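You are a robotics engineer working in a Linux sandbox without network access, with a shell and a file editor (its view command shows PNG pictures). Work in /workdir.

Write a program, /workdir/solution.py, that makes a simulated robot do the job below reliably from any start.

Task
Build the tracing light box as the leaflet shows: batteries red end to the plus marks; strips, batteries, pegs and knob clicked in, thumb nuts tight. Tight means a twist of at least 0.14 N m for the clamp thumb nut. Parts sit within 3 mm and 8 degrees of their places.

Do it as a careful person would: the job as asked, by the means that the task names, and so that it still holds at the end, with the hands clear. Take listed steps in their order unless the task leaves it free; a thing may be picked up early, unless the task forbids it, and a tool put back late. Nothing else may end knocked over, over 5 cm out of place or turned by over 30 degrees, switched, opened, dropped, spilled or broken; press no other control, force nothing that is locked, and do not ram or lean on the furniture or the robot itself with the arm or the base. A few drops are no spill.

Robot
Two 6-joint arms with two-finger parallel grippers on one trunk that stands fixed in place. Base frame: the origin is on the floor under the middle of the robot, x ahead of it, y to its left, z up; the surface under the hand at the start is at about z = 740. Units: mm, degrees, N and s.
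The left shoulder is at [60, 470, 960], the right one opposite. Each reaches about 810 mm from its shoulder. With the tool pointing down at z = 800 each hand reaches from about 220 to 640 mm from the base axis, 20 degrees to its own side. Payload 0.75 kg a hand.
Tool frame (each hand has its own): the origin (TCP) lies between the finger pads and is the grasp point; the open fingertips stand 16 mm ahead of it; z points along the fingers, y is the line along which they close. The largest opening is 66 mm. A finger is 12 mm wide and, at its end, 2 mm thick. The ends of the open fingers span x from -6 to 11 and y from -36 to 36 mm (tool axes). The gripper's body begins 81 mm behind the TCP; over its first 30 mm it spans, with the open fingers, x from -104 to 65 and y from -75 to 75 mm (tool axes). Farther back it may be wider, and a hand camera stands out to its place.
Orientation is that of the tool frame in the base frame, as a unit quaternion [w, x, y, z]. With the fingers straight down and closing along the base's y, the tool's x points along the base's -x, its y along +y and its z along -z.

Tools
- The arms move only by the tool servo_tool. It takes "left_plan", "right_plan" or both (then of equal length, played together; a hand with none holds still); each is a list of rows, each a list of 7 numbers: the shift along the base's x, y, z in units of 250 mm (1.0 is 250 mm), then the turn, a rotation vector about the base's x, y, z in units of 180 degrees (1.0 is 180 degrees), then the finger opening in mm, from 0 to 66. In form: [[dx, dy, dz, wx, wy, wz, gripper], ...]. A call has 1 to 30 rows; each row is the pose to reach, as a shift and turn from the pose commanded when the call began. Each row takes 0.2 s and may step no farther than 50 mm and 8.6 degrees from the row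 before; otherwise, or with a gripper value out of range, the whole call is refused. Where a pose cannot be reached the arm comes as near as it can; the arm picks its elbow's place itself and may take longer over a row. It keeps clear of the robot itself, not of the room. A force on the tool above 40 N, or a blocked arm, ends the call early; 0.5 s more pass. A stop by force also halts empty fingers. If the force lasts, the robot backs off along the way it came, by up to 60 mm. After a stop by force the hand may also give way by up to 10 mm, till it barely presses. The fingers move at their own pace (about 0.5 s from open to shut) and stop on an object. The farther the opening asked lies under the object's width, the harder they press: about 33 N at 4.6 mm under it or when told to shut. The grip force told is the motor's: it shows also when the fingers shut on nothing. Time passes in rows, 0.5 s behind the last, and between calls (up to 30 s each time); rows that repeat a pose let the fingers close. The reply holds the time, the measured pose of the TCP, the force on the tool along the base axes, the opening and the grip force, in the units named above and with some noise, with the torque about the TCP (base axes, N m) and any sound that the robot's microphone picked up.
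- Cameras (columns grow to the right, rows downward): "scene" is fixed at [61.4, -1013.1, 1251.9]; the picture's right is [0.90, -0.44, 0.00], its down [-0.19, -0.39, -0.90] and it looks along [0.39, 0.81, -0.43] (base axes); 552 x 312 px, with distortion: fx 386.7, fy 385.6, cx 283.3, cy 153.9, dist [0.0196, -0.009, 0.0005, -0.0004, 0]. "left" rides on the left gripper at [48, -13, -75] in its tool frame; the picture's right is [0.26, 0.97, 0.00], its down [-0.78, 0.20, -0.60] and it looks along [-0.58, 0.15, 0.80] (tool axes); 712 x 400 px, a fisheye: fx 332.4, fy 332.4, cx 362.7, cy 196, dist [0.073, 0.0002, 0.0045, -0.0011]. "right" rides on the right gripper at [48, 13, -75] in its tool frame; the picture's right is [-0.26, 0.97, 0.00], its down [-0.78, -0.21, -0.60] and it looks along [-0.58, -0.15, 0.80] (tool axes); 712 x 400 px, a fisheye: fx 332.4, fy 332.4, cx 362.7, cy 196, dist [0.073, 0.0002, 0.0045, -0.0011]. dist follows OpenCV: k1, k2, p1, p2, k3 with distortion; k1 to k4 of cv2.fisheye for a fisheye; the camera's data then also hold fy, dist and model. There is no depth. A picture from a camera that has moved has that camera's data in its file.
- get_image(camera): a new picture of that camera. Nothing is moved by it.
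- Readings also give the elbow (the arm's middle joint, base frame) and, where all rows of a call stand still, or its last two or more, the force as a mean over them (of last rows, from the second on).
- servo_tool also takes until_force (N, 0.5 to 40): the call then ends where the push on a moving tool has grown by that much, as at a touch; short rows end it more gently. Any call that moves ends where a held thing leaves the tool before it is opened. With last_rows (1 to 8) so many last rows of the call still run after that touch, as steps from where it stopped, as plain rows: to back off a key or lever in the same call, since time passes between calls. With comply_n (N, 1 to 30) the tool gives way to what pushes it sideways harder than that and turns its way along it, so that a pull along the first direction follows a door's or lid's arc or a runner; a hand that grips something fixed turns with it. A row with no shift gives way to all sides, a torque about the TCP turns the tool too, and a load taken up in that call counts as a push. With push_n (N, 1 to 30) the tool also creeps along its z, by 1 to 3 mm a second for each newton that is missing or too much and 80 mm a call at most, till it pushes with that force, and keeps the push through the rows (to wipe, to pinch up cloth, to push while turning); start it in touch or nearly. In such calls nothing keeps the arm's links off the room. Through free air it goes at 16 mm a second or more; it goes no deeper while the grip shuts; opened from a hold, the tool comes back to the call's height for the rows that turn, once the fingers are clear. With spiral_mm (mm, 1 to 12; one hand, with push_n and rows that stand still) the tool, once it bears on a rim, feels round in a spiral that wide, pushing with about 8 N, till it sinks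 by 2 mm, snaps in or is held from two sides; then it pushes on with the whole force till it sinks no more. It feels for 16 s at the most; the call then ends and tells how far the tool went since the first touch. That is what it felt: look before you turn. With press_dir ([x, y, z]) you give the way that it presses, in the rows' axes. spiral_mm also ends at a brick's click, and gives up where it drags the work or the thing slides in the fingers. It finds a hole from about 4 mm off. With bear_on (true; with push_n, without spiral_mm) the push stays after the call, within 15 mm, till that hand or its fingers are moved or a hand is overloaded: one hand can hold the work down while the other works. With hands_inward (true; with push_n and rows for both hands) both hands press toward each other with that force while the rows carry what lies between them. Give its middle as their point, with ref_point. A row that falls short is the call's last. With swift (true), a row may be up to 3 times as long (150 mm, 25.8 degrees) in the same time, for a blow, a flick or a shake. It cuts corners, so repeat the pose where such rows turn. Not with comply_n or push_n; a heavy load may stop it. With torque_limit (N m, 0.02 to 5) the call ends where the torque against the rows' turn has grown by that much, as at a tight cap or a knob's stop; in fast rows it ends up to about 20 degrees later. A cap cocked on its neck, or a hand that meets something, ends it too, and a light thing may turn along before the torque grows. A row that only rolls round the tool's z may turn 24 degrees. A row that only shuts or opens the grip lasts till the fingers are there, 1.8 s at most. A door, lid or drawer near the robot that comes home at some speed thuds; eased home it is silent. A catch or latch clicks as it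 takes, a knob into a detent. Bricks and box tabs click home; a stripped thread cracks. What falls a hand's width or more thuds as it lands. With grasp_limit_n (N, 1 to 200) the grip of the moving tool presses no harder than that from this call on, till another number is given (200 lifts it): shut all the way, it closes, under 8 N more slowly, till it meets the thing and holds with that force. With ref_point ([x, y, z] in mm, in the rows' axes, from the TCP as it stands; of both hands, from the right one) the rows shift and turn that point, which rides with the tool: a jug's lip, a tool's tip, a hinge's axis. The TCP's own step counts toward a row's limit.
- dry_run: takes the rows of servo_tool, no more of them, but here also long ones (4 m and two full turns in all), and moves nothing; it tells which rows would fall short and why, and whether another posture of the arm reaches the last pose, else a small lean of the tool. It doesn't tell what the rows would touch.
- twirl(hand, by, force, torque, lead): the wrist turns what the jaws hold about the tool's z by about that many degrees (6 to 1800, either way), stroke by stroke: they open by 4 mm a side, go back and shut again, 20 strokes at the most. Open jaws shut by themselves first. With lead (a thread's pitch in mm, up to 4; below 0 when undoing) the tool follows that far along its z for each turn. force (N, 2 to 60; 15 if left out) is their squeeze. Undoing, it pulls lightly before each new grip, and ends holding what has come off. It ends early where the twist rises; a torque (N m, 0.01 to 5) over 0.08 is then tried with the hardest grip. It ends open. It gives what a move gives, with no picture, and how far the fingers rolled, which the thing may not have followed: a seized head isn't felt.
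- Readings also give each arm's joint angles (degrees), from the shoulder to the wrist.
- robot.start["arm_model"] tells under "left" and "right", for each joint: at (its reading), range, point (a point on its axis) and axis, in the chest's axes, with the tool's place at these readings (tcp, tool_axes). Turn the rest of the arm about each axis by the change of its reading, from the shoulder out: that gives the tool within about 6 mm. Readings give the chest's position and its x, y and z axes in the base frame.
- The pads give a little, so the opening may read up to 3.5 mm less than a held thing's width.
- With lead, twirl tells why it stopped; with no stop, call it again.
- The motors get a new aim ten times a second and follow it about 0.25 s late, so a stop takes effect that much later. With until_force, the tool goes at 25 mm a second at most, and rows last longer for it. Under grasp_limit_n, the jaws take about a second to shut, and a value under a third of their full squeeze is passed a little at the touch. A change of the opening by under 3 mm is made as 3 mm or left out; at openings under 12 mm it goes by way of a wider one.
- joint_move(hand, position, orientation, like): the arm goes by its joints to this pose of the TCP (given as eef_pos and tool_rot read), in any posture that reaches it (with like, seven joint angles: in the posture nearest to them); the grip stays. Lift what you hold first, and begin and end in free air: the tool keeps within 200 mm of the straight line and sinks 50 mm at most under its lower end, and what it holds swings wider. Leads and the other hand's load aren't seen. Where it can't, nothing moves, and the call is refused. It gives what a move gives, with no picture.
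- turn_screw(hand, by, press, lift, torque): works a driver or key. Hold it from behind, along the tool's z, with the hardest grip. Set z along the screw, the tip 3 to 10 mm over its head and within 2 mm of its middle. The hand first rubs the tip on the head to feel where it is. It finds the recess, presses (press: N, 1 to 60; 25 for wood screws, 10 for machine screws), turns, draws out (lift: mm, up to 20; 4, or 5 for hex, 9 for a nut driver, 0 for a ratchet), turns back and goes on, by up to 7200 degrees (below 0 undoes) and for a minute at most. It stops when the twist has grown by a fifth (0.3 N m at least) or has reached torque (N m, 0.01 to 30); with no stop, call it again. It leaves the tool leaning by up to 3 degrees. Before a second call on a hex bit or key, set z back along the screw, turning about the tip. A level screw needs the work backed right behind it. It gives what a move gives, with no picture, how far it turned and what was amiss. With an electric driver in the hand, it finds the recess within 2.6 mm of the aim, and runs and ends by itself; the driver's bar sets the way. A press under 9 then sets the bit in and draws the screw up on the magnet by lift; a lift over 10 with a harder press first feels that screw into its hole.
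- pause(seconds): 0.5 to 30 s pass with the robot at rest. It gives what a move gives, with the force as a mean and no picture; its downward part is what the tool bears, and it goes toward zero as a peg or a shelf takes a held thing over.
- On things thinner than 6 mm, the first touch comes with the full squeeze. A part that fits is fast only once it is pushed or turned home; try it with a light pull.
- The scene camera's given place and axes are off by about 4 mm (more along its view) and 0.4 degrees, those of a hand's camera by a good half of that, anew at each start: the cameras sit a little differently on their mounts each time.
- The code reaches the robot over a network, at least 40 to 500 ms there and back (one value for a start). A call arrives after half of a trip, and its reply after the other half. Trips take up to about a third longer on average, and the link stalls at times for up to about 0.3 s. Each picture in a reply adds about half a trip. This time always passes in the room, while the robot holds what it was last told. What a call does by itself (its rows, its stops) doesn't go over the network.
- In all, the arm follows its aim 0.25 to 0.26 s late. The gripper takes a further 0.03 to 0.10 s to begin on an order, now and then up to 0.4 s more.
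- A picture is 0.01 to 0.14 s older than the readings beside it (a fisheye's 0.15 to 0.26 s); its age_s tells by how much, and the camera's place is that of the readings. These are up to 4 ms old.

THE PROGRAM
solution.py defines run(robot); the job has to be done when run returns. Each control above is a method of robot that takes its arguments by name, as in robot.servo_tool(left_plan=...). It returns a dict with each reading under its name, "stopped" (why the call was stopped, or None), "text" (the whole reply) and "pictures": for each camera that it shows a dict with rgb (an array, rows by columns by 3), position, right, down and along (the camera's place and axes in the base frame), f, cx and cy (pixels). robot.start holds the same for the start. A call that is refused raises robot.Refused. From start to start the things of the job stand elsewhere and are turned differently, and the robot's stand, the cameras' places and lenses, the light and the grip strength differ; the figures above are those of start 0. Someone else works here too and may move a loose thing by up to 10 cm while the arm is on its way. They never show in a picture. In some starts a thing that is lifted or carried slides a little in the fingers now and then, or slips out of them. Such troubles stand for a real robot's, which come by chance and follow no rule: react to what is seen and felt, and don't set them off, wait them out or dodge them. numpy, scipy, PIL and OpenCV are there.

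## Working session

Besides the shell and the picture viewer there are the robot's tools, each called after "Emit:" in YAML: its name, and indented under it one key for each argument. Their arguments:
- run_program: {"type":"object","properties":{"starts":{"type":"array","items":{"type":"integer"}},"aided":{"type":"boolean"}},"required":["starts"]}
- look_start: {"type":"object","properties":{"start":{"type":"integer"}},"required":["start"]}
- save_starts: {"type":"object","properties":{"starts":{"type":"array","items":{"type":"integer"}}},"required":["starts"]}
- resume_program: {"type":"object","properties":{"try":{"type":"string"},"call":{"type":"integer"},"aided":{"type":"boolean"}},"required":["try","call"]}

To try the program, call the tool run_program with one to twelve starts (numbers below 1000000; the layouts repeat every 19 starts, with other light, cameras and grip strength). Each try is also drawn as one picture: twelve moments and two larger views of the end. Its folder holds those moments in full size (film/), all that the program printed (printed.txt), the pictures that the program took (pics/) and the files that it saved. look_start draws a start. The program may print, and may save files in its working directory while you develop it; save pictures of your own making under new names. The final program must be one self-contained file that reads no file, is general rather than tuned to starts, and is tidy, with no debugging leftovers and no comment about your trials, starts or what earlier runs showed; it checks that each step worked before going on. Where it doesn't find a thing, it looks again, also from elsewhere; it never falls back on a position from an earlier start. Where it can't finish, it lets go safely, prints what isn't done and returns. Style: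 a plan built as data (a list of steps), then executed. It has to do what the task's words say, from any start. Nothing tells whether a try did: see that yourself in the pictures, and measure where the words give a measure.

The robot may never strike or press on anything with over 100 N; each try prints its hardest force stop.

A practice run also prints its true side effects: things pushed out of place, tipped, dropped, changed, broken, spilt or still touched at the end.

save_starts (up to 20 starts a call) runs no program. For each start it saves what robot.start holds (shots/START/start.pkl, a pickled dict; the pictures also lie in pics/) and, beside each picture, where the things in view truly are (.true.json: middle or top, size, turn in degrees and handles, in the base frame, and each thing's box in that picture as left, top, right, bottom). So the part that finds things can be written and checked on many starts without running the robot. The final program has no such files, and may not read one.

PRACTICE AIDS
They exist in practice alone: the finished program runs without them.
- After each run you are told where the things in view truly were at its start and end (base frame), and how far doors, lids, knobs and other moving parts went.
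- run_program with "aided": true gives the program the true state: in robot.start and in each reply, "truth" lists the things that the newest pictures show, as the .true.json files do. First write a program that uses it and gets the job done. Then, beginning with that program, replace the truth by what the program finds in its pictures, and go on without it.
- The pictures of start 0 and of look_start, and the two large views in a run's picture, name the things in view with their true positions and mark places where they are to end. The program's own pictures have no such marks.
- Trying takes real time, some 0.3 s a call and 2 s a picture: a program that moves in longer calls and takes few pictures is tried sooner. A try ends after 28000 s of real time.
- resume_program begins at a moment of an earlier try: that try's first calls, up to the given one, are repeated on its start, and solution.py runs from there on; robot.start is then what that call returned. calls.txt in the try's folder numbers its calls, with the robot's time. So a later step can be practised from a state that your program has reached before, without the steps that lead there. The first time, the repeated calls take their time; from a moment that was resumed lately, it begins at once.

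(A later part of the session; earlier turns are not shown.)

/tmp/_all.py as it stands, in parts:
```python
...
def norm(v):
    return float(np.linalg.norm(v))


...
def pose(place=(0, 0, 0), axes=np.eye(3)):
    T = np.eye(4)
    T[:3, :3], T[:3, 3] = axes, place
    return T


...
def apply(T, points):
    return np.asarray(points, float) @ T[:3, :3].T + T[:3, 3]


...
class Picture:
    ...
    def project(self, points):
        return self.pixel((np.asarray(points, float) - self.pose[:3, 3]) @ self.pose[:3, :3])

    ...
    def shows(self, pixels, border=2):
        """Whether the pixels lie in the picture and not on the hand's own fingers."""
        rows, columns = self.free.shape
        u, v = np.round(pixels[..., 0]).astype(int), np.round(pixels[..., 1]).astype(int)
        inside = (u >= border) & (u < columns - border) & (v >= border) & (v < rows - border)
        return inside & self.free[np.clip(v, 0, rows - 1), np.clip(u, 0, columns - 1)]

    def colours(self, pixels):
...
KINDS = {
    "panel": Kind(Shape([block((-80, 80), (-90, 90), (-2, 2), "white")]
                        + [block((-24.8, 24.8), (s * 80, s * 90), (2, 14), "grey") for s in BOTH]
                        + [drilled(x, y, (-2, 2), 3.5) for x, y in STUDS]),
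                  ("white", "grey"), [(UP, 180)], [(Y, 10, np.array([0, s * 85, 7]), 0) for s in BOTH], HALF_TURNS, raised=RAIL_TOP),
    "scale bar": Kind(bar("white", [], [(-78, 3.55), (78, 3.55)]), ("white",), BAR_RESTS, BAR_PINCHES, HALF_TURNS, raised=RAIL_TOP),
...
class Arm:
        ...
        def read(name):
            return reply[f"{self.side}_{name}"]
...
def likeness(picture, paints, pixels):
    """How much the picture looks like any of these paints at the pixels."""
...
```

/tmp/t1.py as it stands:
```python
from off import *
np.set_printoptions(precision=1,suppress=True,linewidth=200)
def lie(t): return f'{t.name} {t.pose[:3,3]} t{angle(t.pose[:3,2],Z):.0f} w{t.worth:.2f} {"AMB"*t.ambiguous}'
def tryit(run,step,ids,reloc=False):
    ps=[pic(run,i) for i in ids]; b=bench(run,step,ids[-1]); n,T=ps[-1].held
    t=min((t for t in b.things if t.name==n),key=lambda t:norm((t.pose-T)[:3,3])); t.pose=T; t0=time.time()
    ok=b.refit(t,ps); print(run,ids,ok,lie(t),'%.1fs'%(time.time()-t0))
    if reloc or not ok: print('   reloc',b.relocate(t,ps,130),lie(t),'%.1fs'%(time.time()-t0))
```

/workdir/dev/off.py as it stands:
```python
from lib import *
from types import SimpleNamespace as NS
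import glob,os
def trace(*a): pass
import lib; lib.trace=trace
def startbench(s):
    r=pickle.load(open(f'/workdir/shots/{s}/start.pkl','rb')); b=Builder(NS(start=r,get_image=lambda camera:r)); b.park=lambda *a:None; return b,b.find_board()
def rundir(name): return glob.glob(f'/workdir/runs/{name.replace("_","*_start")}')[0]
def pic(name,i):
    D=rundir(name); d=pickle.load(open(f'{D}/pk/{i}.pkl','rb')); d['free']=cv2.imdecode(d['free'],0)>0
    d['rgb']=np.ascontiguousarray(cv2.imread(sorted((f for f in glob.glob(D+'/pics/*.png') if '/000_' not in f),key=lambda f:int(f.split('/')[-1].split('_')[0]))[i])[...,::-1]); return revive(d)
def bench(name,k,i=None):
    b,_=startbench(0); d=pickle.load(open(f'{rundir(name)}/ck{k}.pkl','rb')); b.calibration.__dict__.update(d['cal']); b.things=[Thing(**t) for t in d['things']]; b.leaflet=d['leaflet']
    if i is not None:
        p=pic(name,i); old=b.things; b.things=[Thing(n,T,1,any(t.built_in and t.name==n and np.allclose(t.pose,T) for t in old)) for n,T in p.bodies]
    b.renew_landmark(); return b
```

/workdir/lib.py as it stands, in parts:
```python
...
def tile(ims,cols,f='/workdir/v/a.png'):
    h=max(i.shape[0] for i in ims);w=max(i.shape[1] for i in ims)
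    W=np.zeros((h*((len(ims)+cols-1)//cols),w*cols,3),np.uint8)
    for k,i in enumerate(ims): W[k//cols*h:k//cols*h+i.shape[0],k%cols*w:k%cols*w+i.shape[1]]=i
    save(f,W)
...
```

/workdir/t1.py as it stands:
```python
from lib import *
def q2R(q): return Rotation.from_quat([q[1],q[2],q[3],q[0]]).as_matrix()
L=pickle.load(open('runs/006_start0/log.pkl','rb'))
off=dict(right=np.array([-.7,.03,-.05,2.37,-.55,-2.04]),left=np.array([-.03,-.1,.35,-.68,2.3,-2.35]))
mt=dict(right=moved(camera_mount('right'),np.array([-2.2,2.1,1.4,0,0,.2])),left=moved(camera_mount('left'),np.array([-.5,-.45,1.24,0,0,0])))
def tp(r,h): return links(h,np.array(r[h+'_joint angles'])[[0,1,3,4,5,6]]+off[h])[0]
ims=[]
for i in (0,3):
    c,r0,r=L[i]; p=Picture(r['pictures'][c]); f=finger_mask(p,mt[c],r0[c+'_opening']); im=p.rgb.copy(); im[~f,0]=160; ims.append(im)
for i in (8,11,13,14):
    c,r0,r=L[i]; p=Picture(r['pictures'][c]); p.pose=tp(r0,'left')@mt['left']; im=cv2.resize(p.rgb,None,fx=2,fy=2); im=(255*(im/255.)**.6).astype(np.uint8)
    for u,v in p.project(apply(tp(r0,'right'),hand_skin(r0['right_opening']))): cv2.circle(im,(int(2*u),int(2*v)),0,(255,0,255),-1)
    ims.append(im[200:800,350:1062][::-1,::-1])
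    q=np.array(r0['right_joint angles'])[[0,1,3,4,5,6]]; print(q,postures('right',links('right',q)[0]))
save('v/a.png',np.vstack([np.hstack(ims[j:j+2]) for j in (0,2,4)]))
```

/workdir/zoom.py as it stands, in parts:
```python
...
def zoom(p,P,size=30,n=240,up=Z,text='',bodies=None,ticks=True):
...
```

```bash
cd /workdir && ./lg 030_75 20 20; ./lg 030_73 19 21; ./lg 030_64 18 18
```

```text
1976#701 ===== 20 click in flat peg 2
1976#701 move flat peg [-221.2 36.5 3.1] t90 w1.21 right c10.7 tilt0/0 w18 j31/31 tip[1. 0. 0.] LAY[-40. -385.] t90 lean0 on9
1989#704 refit flat peg [-221.5 37. 4.4] t94 w1.33 p145 m0.64
1995#706 miss [-0.4 1.5 0. ]
2006#710 held 0.52 [-0.6 -0.2 1.8 -0.5 -8.2 0.4] SLID p146 m0.84 o 16.8
2016#716 refit flat peg [-39.3 -386.4 3.4] t90 w1.27 p147 m0.84
2016#716 move flat peg [-39.3 -386.4 3.4] t90 w1.27 right c9.6 tilt45/45 w18 j31/31 tip[1.4 0. 1.4]
2021#718 refit flat peg [-39.6 -386. 3.4] t90 w1.19 p148 m0.79
2027#720 miss [0.4 -0.1 -0.7]
2040#725 held 0.67 [-0.6 -0.3 0.8 -0. -2. 0.1] p149 m0.55 o 16.8
2045#727 feel 0 [0.3 2.7 6.6] F-0 16.8
2051#728 feel 3 [0.7 -0.3 6. ] F1 16.8
2057#729 feel 4 [-0.1 -1.3 5.8] F2 16.8
2063#730 feel 5 [0.8 -1. 5.5] F2 16.8
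2063#731 held 0.60 [-1.6 -0.6 2.8 -0.1 8. 0.1] SLID p150 m0.53 o 16.8
2063#731 astray [3.5 5.3 8.1]
2066#733 held 0.64 [0.1 -0.2 -0.2 -0. 0. -0.1] p151 m0.54 o 16.8
2072#735 feel 0 [0.9 1.1 5.5] F1 16.8
2074#736 feel 0 [1.1 1.1 5.4] F4 16.8
2080#737 feel 3 [-1.1 0.6 5.6] F1 16.8
2086#738 feel 4 [-1.4 0.4 5.4] F2 16.8
2092#739 feel 5 [0.2 -0.2 4.5] F5 16.8
2092#740 held 0.59 [-0.8 0.1 -0.1 0. 0.6 -0.2] p152 m0.59 o 16.8
2097#741 push 8 [-0.4 0.1 5.8] F8 16.8
2100#742 push 13 [0.1 0.1 5.5] F12 16.8
2104#743 push 19 [1.7 -0.4 3.4] F16 16.8
2104#744 held 0.47 [-0.9 -0.3 -1.5 0. -10.5 0.3] SLID p153 m0.57 o 16.8
2104#744 astray [1.2 6.3 10.1]
2107#746 held 0.45 [0.2 -0.3 -0.3 0. 0.7 -0.1] p154 m0.56 o 16.8
2113#748 feel 0 [1.6 0.9 6.3] F-1 16.8
2119#749 feel 3 [-2.9 -2.9 -0.9] F-2 16.8
2119#750 held 0.48 [-0. -0. -0. -0. -0.4 0.2] p155 m0.58 o 16.8
2119#750 astray [4.2 -0.6 0.3]
2122#752 held 0.50 [0.1 0.1 -0.1 -0.1 0.1 0.1] p156 m0.58 o 16.8
2128#754 feel 0 [1.1 -1.1 3.4] F2 16.8
2128#755 held 0.47 [0. -0. -0.1 -0. -0.2 0. ] p157 m0.57 o 16.8
2132#756 push 8 [-3.1 -3.8 -1. ] F8 16.8
2141#762 inspect [0.7 1.6 0.3] w-0.30 f0.01 p158 m0.56
2149#764 inspect [0.5 2.4 0.2] w-0.30 f0.01 p159 m0.57
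2158#767 inspect [0.9 1.5 0.4] w-0.30 f0.01 p160 m0.58
2158#767 TROUBLE the flat peg does not sit in its place
2164#769 refit flat peg [69.4 -40.6 48.7] t0 w0.60 p161 m0.66
2164#769 relocate flat peg [69.4 -40.6 48.7] t0 w0.60 p161 m0.66 False
2170#771 refit flat peg [69.4 -40.6 48.7] t0 w-0.12 p162 m0.63
2170#771 relocate flat peg [40. -41.6 35.5] t90 w-0.12 p162 m0.63 True
2170#771 refit flat peg [40. -41.5 35.5] t89 w1.26 p162 m0.63
2170#771 move flat peg [40. -41.5 35.5] t89 w1.26 right c13.2 tilt14/15 w18 j31/31 tip[1.9 0. 0.5] LAY[-136. -385.] t90 lean0 on9
2181#773 refit flat peg [39.8 -41.8 37. ] t85 w1.41 p163 m0.56
2190#776 miss [-0.5 1.5 0.5]
2205#781 held 0.54 [0.9 -0.2 0.8 0. 2.8 -0.2] p164 m0.78 o 16.8
2215#787 refit flat peg [-134.3 -385.5 3.7] t90 w1.31 p165 m0.77
2215#787 move flat peg [-134.3 -385.5 3.7] t90 w1.31 right c8.6 tilt50/40 w18 j31/31 tip[-1.3 0. 1.5]
2220#789 refit flat peg [-134.6 -385.4 3.5] t90 w1.23 p166 m0.74
2226#791 miss [-0.1 0.4 -0.4]
2238#796 held 0.69 [-1. -0.2 0.9 -0. 0.2 0.1] p167 m0.54 o 16.8
2244#798 feel 0 [1.2 1.7 6.4] F0 16.8
2250#799 feel 3 [-0.3 -1.5 5. ] F1 16.8
2256#800 feel 4 [0.9 -0.9 4.3] F3 16.8
2262#801 feel 5 [1.5 -0.8 3.9] F4 16.8
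2262#802 held 0.55 [-0.5 -0.3 -0.1 0. 0.8 -0.2] p168 m0.53 o 16.8
2267#803 push 8 [1.5 -1.2 4.3] F6 16.8
2270#804 push 13 [0.5 -1.3 2.5] F12 16.8
2274#805 push 19 [-0.7 -1.1 -1.1] F14 16.8
2283#811 inspect [1.2 3. 9.8] w1.29 f0.66 p169 m0.59
2305#820 push 9 [-1.2 -3.2 -0.5] F8 0.0
2309#821 > heard: snap
2309#821 push 15 [-0.5 -2.8 -2.8] F13 0.0
2317#827 inspect [0.8 0.2 3.6] w1.37 f0.76 p171 m0.69
1788#706 ===== 19 click in flat peg 1
1788#706 move flat peg [-101.8 32. 4.1] t90 w1.01 left c21.7 tilt20/20 w18 j38/31 tip[0.9 0. -0.3] LAY[-72. 303.] t90 lean0 on9
1797#709 refit flat peg [-101.6 31.9 3.4] t90 w1.26 p154 m0.73
1804#712 miss [0.5 0.8 -0.5]
1822#718 held 0.07 [-0.3 0.1 0.1 -0. 0.5 0.1] p155 m0.76 o 19.6
1832#724 refit flat peg [-72.1 302.2 4.6] t90 w1.05 p156 m0.79
1832#724 move flat peg [-72.1 302.2 4.6] t90 w1.05 left c9.2 tilt45/45 w18 j31/31 tip[0.4 0. 0.4]
1836#726 refit flat peg [-72.3 302.3 3.8] t90 w1.02 p157 m0.75
1841#728 miss [1. -0.4 -1.3]
1851#732 held 0.53 [-0.5 0.3 1. -0.1 -3.5 0.1] p158 m0.66 o 16.8
1855#734 feel 0 [0.1 -0.2 5.8] F1 16.8
1857#735 feel 0 [1.5 0.1 5.3] F2 16.8
1863#736 feel 3 [1. 0.3 5. ] F-0 16.8
1869#737 feel 4 [-0.7 0.3 4.5] F3 17.0
1875#738 feel 5 [-0.2 -0.1 4.2] F3 17.0
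1875#739 held 0.52 [-0.5 0.1 0.1 0. -6.3 -0.2] p159 m0.68 o 17.0
1879#740 push 8 [1.2 1.3 3.6] F5 17.0
1882#741 push 13 [1.3 1.1 2.3] F10 17.0
1886#742 > heard: snap
1886#742 push 19 [-1. 1.1 -2.2] F17 16.8
1894#748 inspect [0.5 0.4 9.4] w1.30 f0.68 p160 m0.73
1894#748 ===== 20 click in flat peg 2
1899#750 NOREG p161 0.00 n0
1939#771 NOREG p171 0.00 n0
1944#775 stock missing [{'flat peg': 1}] weak ['knob [205.5 -118.8 -1.4] t0 w0.89']
1990#797 stock missing [{'flat peg': 1}] weak ['knob [205.5 -118.8 -1.4] t0 w0.89']
1990#797 TROUBLE no flat peg can be found
2001#800 NOREG p184 0.00 n0
2040#821 NOREG p194 0.00 n0
2046#825 stock missing [{'flat peg': 1}] weak ['knob [205.5 -118.8 -1.4] t0 w0.89']
2091#847 stock missing [{'flat peg': 1}] weak ['knob [205.5 -118.8 -1.4] t0 w0.89']
2091#847 TROUBLE no flat peg can be found
2102#850 NOREG p207 0.00 n0
2142#871 NOREG p217 0.00 n0
2147#875 stock missing [] weak ['knob [205.5 -118.8 -1.4] t0 w0.89', 'flat peg [-220.6 148.1 10.2] t88 w0.68']
2147#875 move flat peg [-220.6 148.1 10.2] t88 w0.68 left c15.7 tilt9/50 w7 j20/14 tip[0. -1. 0.1] LAY[-200. 119.] t90 lean40 on11
2158#878 refit flat peg [-219.8 140.5 5.1] t91 w1.25 p220 m0.67
2158#878 move flat peg [-219.8 140.5 5.1] t91 w1.25 left c12.6 tilt2/0 w18 j31/31 tip[1. 0. 0.] LAY[-128. 31.] t90 lean0 on11
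2162#880 refit flat peg [-219.1 140.5 3.2] t92 w1.36 p221 m0.62
2168#882 miss [1.4 0.2 1. ]
2174#886 held 0.67 [-0.6 0.3 0.5 -0. -1. -0. ] p222 m0.67 o 17.0
2183#892 refit flat peg [-128.9 30.3 3.6] t91 w1.28 p223 m0.66
2183#892 move flat peg [-128.9 30.3 3.6] t91 w1.28 right c11.2 tilt41/50 w18 j31/31 tip[-1.5 0. 1.3]
2198#896 refit flat peg [-128.8 30.7 3.6] t90 w1.39 p224 m0.60
2203#898 miss [1.5 -0.2 -0.3]
2216#903 held 0.66 [0.5 -0.1 0. 0. 0. 0.3] p225 m0.58 o 16.8
2221#905 feel 0 [-0.5 0.4 5.4] F0 16.8
2223#906 feel 0 [-0.1 0.6 5.4] F4 16.8
2229#907 feel 3 [-0.8 0.2 4.9] F3 16.8
2234#908 feel 4 [-0.7 0. 4.6] F4 16.8
2240#909 feel 5 [-0.8 0.5 4.1] F6 16.8
2240#910 held 0.59 [-0.2 0. 0.2 0. -2. -0.1] p226 m0.52 o 16.8
2244#911 push 8 [-0.3 0.2 3.7] F8 16.8
2248#912 push 13 [-1.1 0.1 2.1] F13 16.8
2251#913 push 19 [-1.8 -0.3 -3.9] F17 16.8
2259#919 inspect [1.7 2.8 4.8] w0.97 f0.64 p227 m0.55
2275#924 push 9 [-0.8 -0.3 0.3] F10 0.0
2278#925 > heard: snap
2278#925 push 15 [-0.6 -2.1 -1.4] F14 0.0
2286#931 inspect [0.3 0.5 5. ] w1.36 f0.75 p229 m0.68
2286#931 ===== 21 click on the knob
2286#931 move knob [205.5 -118.8 -1.4] t0 w0.89 right c6.9 tilt40/10 w22 j35/29 tip[0. -0.6 -0.8] LAY[80. -361.] t0 lean30 on0
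2290#933 NOREG p230 0.00 n0
2290#933 refit knob [207.1 -119.2 -1.1] t1 w0.95 p230 m0.00
2294#935 refit knob [207.4 -119.1 -1.4] t0 w0.77 p231 m0.58
2303#938 refit knob [206.5 -120.4 0.9] t90 w0.95 AMB p232 m0.55
2308#940 NOREG p233 0.68 n22
2308#940 refit knob [206. -120.1 1.8] t89 w0.82 AMB p233 m0.68
2317#943 refit knob [206.9 -116.5 1. ] t92 w0.89 p234 m0.56
2317#943 move knob [206.9 -116.5 1. ] t92 w0.89 right c10.2 tilt40/50 w16 j29/23 tip[1. 0. 0.] LAY[-200. -177.] t0 lean40 on0
2333#947 refit knob [204.2 -119.7 -1.3] t1 w1.36 p235 m0.57
2333#947 move knob [204.2 -119.7 -1.3] t1 w1.36 right c6.5 tilt40/10 w22 j35/29 tip[0. -1.6 -1.9] LAY[80. -361.] t0 lean30 on0
2344#950 NOREG p236 0.00 n0
2344#950 refit knob [205.8 -119.8 -1.5] t1 w0.92 p236 m0.00
2349#952 refit knob [204.4 -120.5 -0.8] t1 w0.85 AMB p237 m0.58
2358#955 refit knob [204.7 -120.2 -1.2] t2 w0.86 p238 m0.52
2363#957 NOREG p239 0.54 n30
2363#957 refit knob [204.8 -120.1 -1.2] t2 w0.86 p239 m0.54
2372#960 refit knob [205.9 -120.5 0.2] t93 w0.97 AMB p240 m0.57
2372#960 move knob [205.9 -120.5 0.2] t93 w0.97 AMB right c13.1 tilt50/50 w16 j34/23 tip[4. 0. 0.] LAY[-200. -177.] t0 lean40 on0
2383#963 NOREG p241 0.00 n0
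2383#963 refit knob [205.3 -120.3 -1.8] t1 w0.89 p241 m0.00
2388#965 refit knob [204.2 -120.6 -1.4] t2 w0.96 p242 m0.56
2397#968 refit knob [204.6 -120.3 -1.5] t1 w0.86 AMB p243 m0.52
2402#970 NOREG p244 0.00 n0
2402#970 refit knob [204.7 -120. -1.5] t1 w0.88 p244 m0.00
2411#973 refit knob [204.7 -120. -1.6] t1 w0.95 p245 m0.55
2411#973 move knob [204.7 -120. -1.6] t1 w0.95 right c6.9 tilt40/22 w22 j35/29 tip[0. 1.6 -1.9] LAY[-40. -385.] t0 lean18 on0
2428#977 refit knob [204.3 -119.3 -1.1] t1 w1.39 p246 m0.54
2434#980 miss [-1.6 0.2 -0.6]
2447#985 held 0.86 [0.5 0. 0. 0. -0.2 0. ] p247 m0.80 o 20.8
2459#992 refit knob [-38.5 -383.8 8.5] t1 w1.45 p248 m0.83
2459#992 move knob [-38.5 -383.8 8.5] t1 w1.45 right c0.1 tilt1/0 w22 j35/35 tip[0. -0. -5.5]
2463#994 refit knob [-38.9 -384.1 7.8] t1 w1.45 p249 m0.78
2467#996 miss [0. -0.3 0.4]
2474#1000 held 0.58 [-0.1 -0. 0.1 0. -0.3 0. ] p250 m0.67 o 20.8
2478#1002 feel 0 [2.7 -0.4 10.6] F5 20.8
2484#1003 feel 3 [-0.6 -1. 5.9] F-2 20.8
2490#1004 feel 3 [-0.7 -0.7 1.4] F-2 20.8
2490#1005 held 0.76 [-0.3 0. 0.5 0. -0.2 0. ] p251 m0.70 o 20.8
2494#1006 push 8 [-0.2 -0.7 0. ] F6 20.8
2498#1007 > heard: snap
2498#1007 push 13 [-0.1 -0.7 -1.7] F12 20.4
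2505#1013 inspect [0.7 0.2 1.7] w1.26 f0.82 p252 m0.65
1858#711 ===== 18 click in the round peg
1858#711 move round peg [-208.5 -66.8 5.8] t90 w1.16 left c8.8 tilt10/0 w12 j25/25 tip[0. -1. 0.] LAY[-72. 303.] t90 lean0 on7
1865#713 refit round peg [-206.5 -64.2 5.7] t92 w1.26 p159 m0.63
1872#716 miss [0.1 -0.2 -2.4]
1875#718 TROUBLE the fingers missed the round peg
1882#723 move round peg [-206.5 -64.2 5.7] t92 w1.26 right c10.3 tilt11/5 w12 j19/25 tip[0. -2.5 0.2] LAY[-200. -129.] t90 lean0 on8
1896#728 drag 5 [-2. 5.1 -6.9] F2 0.0
1904#734 refit round peg [-206.5 -94.2 5.7] t92 w-0.27 p161 m0.68
1904#734 relocate round peg [-202.8 -52.3 6. ] t90 w-0.27 p161 m0.68 True
1904#734 refit round peg [-202.8 -52.3 6. ] t90 w1.20 p161 m0.68
1904#734 move round peg [-202.8 -52.3 6. ] t90 w1.20 left c13.4 tilt14/10 w12 j30/25 tip[0. 2. -0.3] LAY[-72. 303.] t90 lean0 on7
1916#739 drag 5 [-2.7 4.4 -7. ] F2 0.0
1925#745 refit round peg [-210.5 -81.3 6. ] t90 w0.59 p163 m0.68
1925#745 relocate round peg [-205.9 -56.4 5.7] t90 w0.59 p163 m0.68 True
1925#745 refit round peg [-205.9 -56.3 5.7] t90 w1.19 p163 m0.68
1925#745 move round peg [-205.9 -56.3 5.7] t90 w1.19 left c11.9 tilt22/10 w12 j25/25 tip[0. 2. 0.3] LAY[-200. 119.] t90 lean0 on8
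1930#747 refit round peg [-205.9 -56.3 5.9] t90 w1.31 p164 m0.67
1937#750 miss [0.1 -0.8 1.1]
1944#754 held 0.45 [0.3 0.1 0.9 -0. 1. 0.1] p165 m0.76 o 9.2
1954#760 refit round peg [-200. 120.5 5.7] t90 w1.29 p166 m0.75
1954#760 move round peg [-200. 120.5 5.7] t90 w1.29 left c8.1 tilt35/55 w12 j25/25 tip[0. 0.8 -0.6]
1965#763 refit round peg [-201.1 120. 5.4] t89 w1.31 p167 m0.68
1970#765 miss [0.2 0.6 -1. ]
1987#770 held 0.66 [-0.4 0.2 -0. 0. -2.3 0.1] p168 m0.59 o 10.4
1991#772 feel 0 [-0.2 -1.1 5.2] F0 10.4
1993#773 feel 0 [0. -1.3 4. ] F1 10.4
1999#774 feel 3 [-0.6 -0.9 3. ] F-0 10.4
1999#775 held 0.62 [-0.2 0.1 0.5 0. -0.5 0. ] p169 m0.56 o 10.4
2004#776 push 8 [-0.4 -1. 0.9] F8 10.4
2007#777 push 13 [-0.3 -1.1 -0.8] F13 10.4
2010#778 push 19 [-0.3 -1.1 -0.9] F22 10.4
2018#784 inspect [1.5 0.9 0.8] w0.79 f0.67 p170 m0.56
2034#789 > heard: snap
2034#789 push 9 [-1. 0.9 -2.2] F8 0.0
2042#795 inspect [1.1 -0.5 1. ] w1.27 f0.61 p172 m0.65
```

View /workdir/runs/030_start75/film.png

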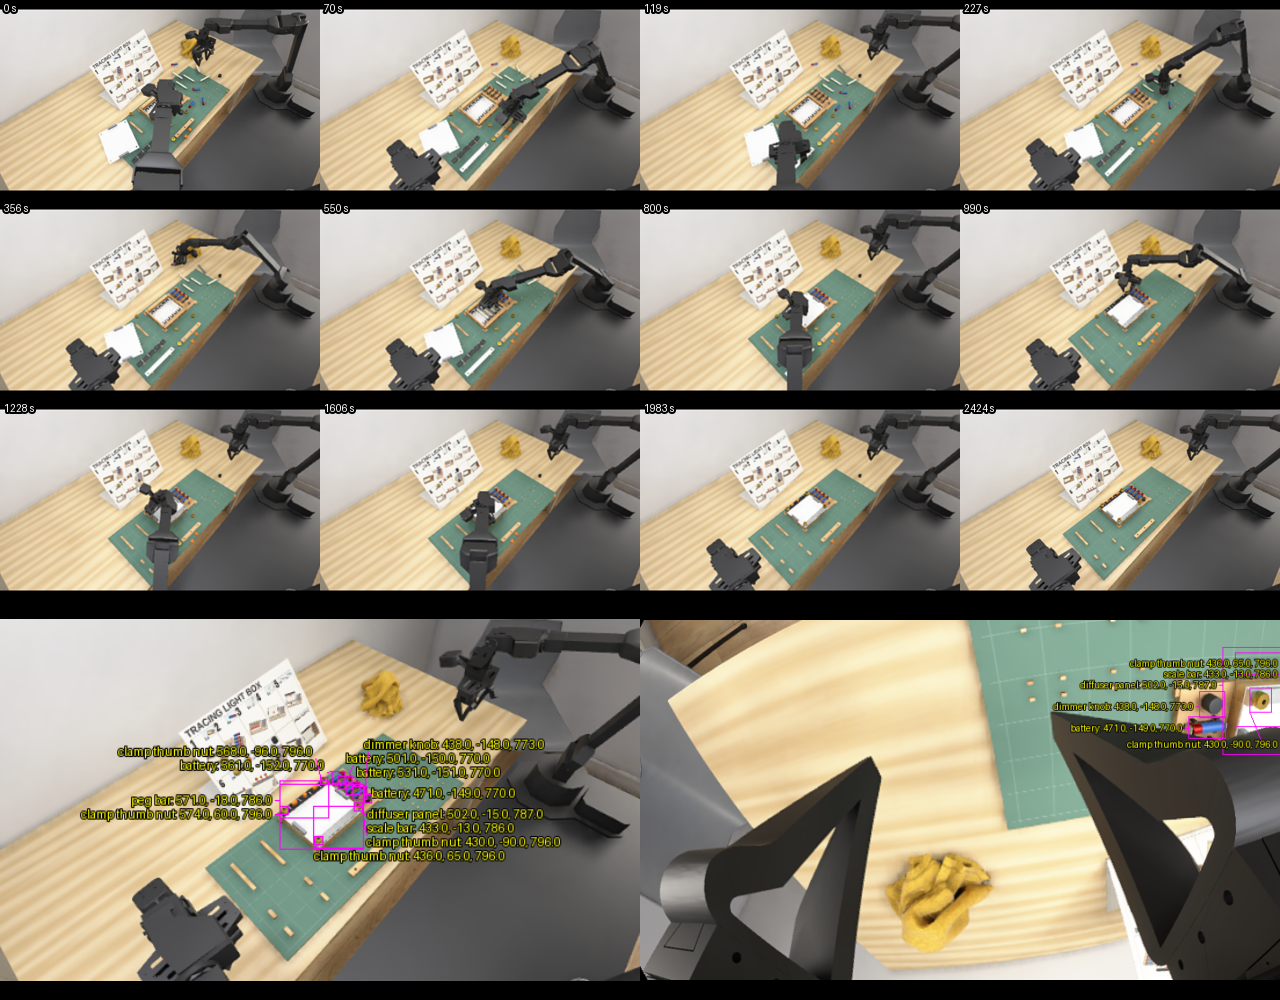

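```bash
cd /workdir && ./py dev/pv.py c 030_75 149 150 152 153 155 157 169 171 && cp v/a.png v/b.png && ./py dev/pv.py c 030_73 220 221 230-241; cat dev/pv.py
```

```text
# pv.py mode RUN i... : mode f = full pictures with all bodies, c = close-ups
from off import *
from zoom import *
import sys
mode=sys.argv[1]; ims=[]; todo=[]
for a in sys.argv[2:]:
    if '_' in a: name=a
    elif '-' in a: lo,hi=map(int,a.split('-')); todo+=[(name,i) for i in range(lo,hi+1)]
    else: todo.append((name,int(a)))
for name,i in todo:
    p=pic(name,i); n,T=getattr(p,'held',(None,None)); own=[(KINDS[n].shape,T)] if n else []
    if mode=='f':
        im=wire(p,own+[(KINDS[m].shape,U) for m,U in p.bodies if not n or m!=n or norm(U[:3,3]-T[:3,3])>25]+[(Shape(BOARD.solids[4:14]),HERE)],1); k=1 if len(todo)<5 else .72; im=cv2.resize(im,None,fx=k,fy=k,interpolation=cv2.INTER_AREA)
    elif n: im=zoom(p,T[:3,3],max(56,2.4*KINDS[n].shape.size),200 if len(todo)>12 else 260,ticks=False,bodies=own)
    else: continue
    cv2.putText(im,f'{name} p{i} {getattr(p,"note","")}',(3,im.shape[0]-6),0,.4,(0,255,255),1); ims.append(im)
tile(ims,min(len(ims),(2 if len(todo)<5 else 3) if mode=='f' else 8 if len(todo)>12 else 6))
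```

View /workdir/v/b.png

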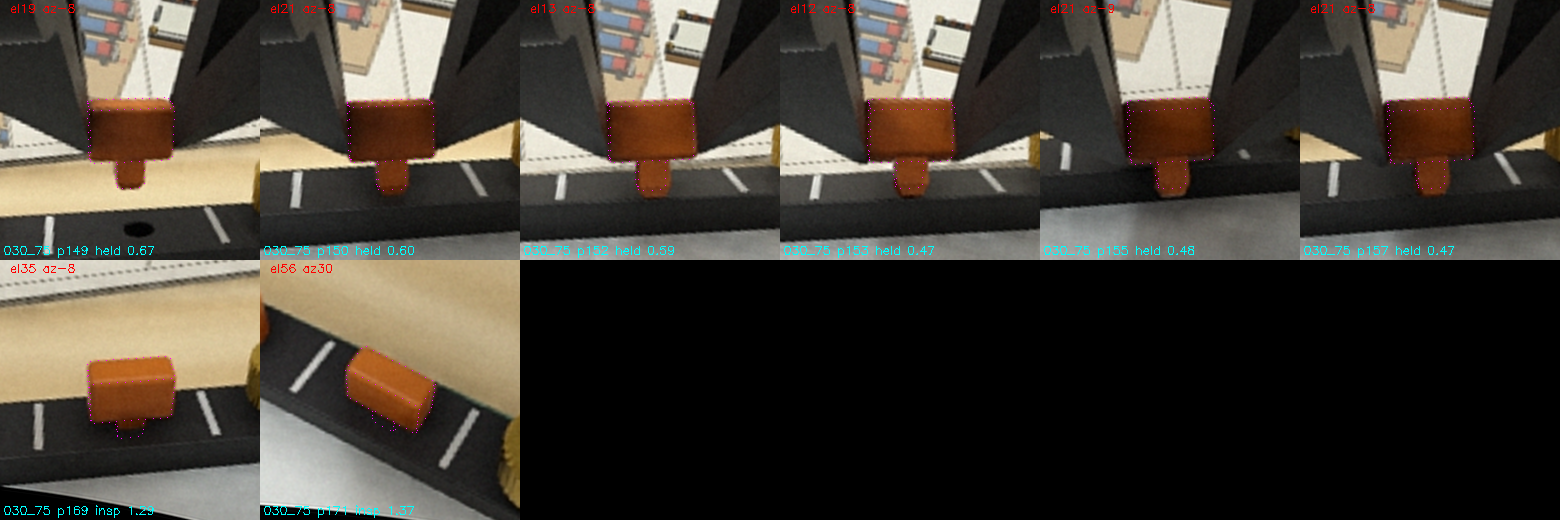

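View /workdir/v/a.png

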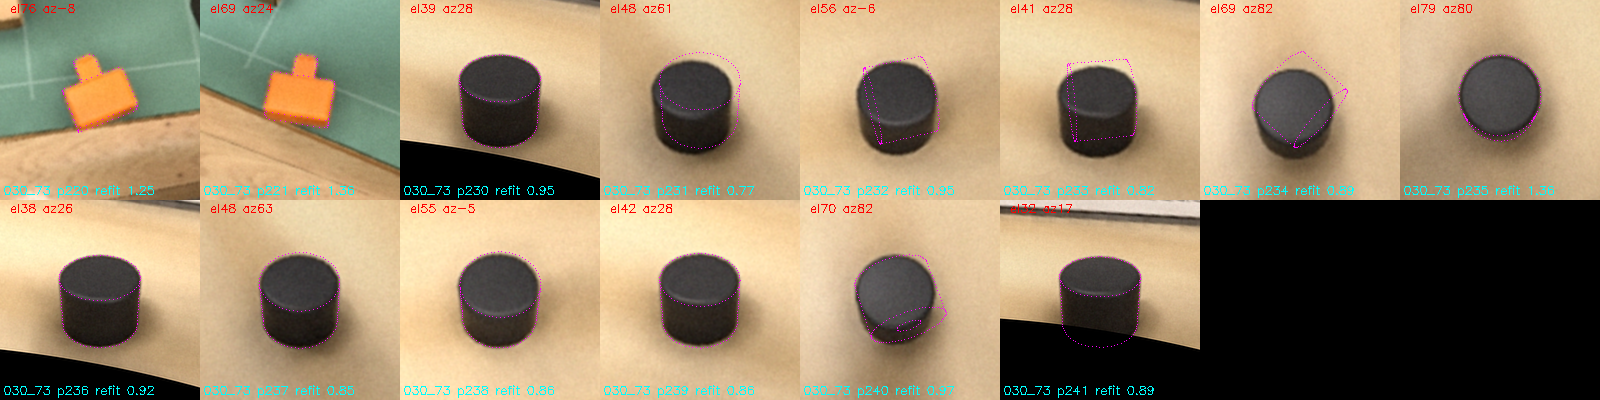

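```bash
cd /workdir && ./lg 030_73 0 1 | grep -v slide; cat > /tmp/t22.py <<'E'
exec(open('/tmp/t1.py').read())
from zoom import *
run='030_73'; P=np.array([-219.1,140.5,3.2]); ims=[]
for i in list(range(0,40))+list(range(161,184)):
    p=pic(run,i); px=p.project(P)
    if p.shows(px) and norm(P-p.pose[:3,3])<400:
        l=likeness(p,['orange'],p.project(P+np.array([[0,0,3],[2,0,3],[0,3,3],[0,-3,3.]])))
        print(i,px,p.registered,'d%.0f'%norm(P-p.pose[:3,3]),l,p.colours(px[None])[0],p.cast)
        im=zoom(p,P,90,200,ticks=False,bodies=[]); cv2.putText(im,str(i),(3,190),0,.5,(0,255,255),1); ims.append(im)
tile(ims,8)
p=pic(run,230); T=p.held[1]
for d in ([0,0,8],[-10,-3,0],[-10,-3,-5],[-7,7,0]):
    px=p.project(T[:3,3]+d); print(d,p.colours(px[None]),likeness(p,['black'],px[None]))
E
./py /tmp/t22.py
```

```text
0#0 ===== 0 find the box and the parts
46#26 stock missing [{'flat peg': 1}] weak ['round peg [-145.5 203.8 6.7] t90 w0.91', 'flat peg [-101.8 32.1 3.9] t90 w0.83']
46#26 ===== 1 draw the board within easy reach
113#56 board [466.3 24.9 750.5] -2.874035807905873
174#81 NOREG p25 0.00 n0
213#102 NOREG p35 0.00 n0
219#106 stock missing [{'flat peg': 1}] weak ['round peg [-145.5 203.8 6.7] t90 w0.91', 'knob [205.5 -118.8 -1.4] t0 w0.89']
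0 [365.8  63. ] True d396 [0.2 0.7 0.1 0.7] [247.1 241.8 161.9] [1. 1. 1.]
4 [395.2  28.8] True d241 [0. 0. 0. 0.] [243.8 253.9 205.6] [1. 1. 1.]
12 [461.6 302.3] True d260 [1. 1. 1. 1.] [177.4 107.2  51.7] [1. 1. 1.]
14 [614.2  68.1] True d282 [1. 1. 1. 1.] [242.1 177.7 117.3] [1. 1. 1.]
17 [387.3  27.4] True d239 [0. 0. 0. 0.] [244.  250.7 197.6] [1. 1. 1.]
27 [36.4 65.9] True d355 [0. 0. 0. 0.] [250.4 237.2 125.1] [1. 1. 1.]
163 [35.3 68.9] True d354 [0. 0. 0. 0.] [243.4 229.3 121.1] [1. 1. 1.]
176 [387.1  23.6] True d241 [0. 0. 0. 0.] [248.4 255.  216.1] [1. 1. 1.]
[0, 0, 8] [[54.9 51.4 52.4]] [1.]
[-10, -3, 0] [[30.7 27.4 23.6]] [0.2]
[-10, -3, -5] [[23.6 20.4 17.8]] [0.2]
[-7, 7, 0] [[53.8 43.6 31. ]] [0.]
```

View /workdir/v/a.png

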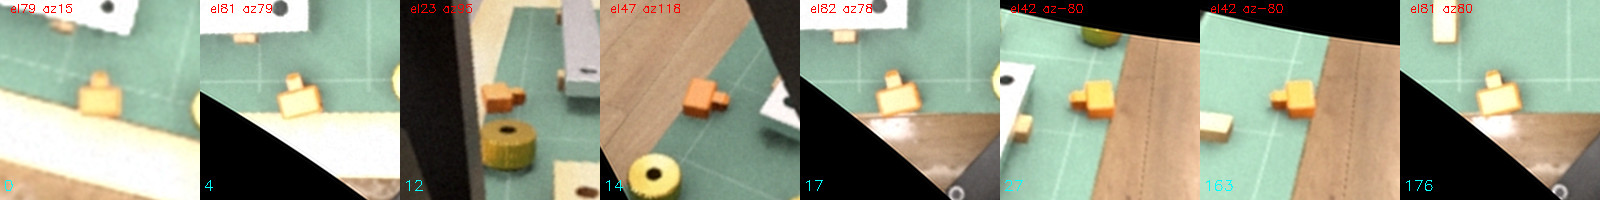

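```bash
cd /workdir && cat > /tmp/t23.py <<'E'
exec(open('/tmp/t1.py').read())
from zoom import *
run='030_75'; ims=[]
for i in (149,150,151,152,153,155,157,167,168):
    p=pic(run,i); n,T=p.held
    print(i,T[:3,3],T[:3,2],p.pose[:3,3],'tip',apply(T,[0,0,-12.7]))
    ims.append(zoom(p,np.array([70,-40,45.]),60,300,ticks=False,bodies=[(KINDS[n].shape,T),(KINDS['peg bar'].shape,pose((70,0,37.5)))]))
tile(ims,5)
E
./py /tmp/t23.py; cp v/a.png v/b.png; ./py dev/pv.py f 030_75 150 152
```

```text
149 [ 71.3 -38.7  64.7] [-0. -0.  1.] [-31.8 -25.  100.7] tip [ 71.8 -38.6  52. ]
150 [ 73.4 -40.6  52.1] [ 0.1 -0.   1. ] [-31.3 -25.9  93.2] tip [ 71.6 -40.6  39.5]
151 [ 73.4 -39.3  61.3] [ 0.1 -0.   1. ] [-31.2 -25.2 102.5] tip [ 71.6 -39.2  48.7]
152 [ 70.2 -39.5  53.1] [0. 0. 1.] [-39.6 -24.9  78.5] tip [ 70.  -39.5  40.4]
153 [ 71.  -40.6  52.9] [-0.2 -0.   1. ] [-38.3 -26.   76.1] tip [ 73.2 -40.4  40.4]
155 [ 66.8 -42.7  46.7] [0. 0. 1.] [-36.6 -26.7  87.8] tip [ 66.7 -42.7  34. ]
157 [ 70.7 -41.2  50.9] [-0. -0.  1.] [-32.8 -25.7  91.2] tip [ 70.8 -41.1  38.2]
167 [ 70.7 -38.4  64.8] [ 0. -0.  1.] [-28.8 -24.4 110.3] tip [ 70.6 -38.3  52.1]
168 [ 71.8 -40.7  51.7] [0. 0. 1.] [-28.2 -26.3  96.3] tip [ 71.6 -40.7  39. ]
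```

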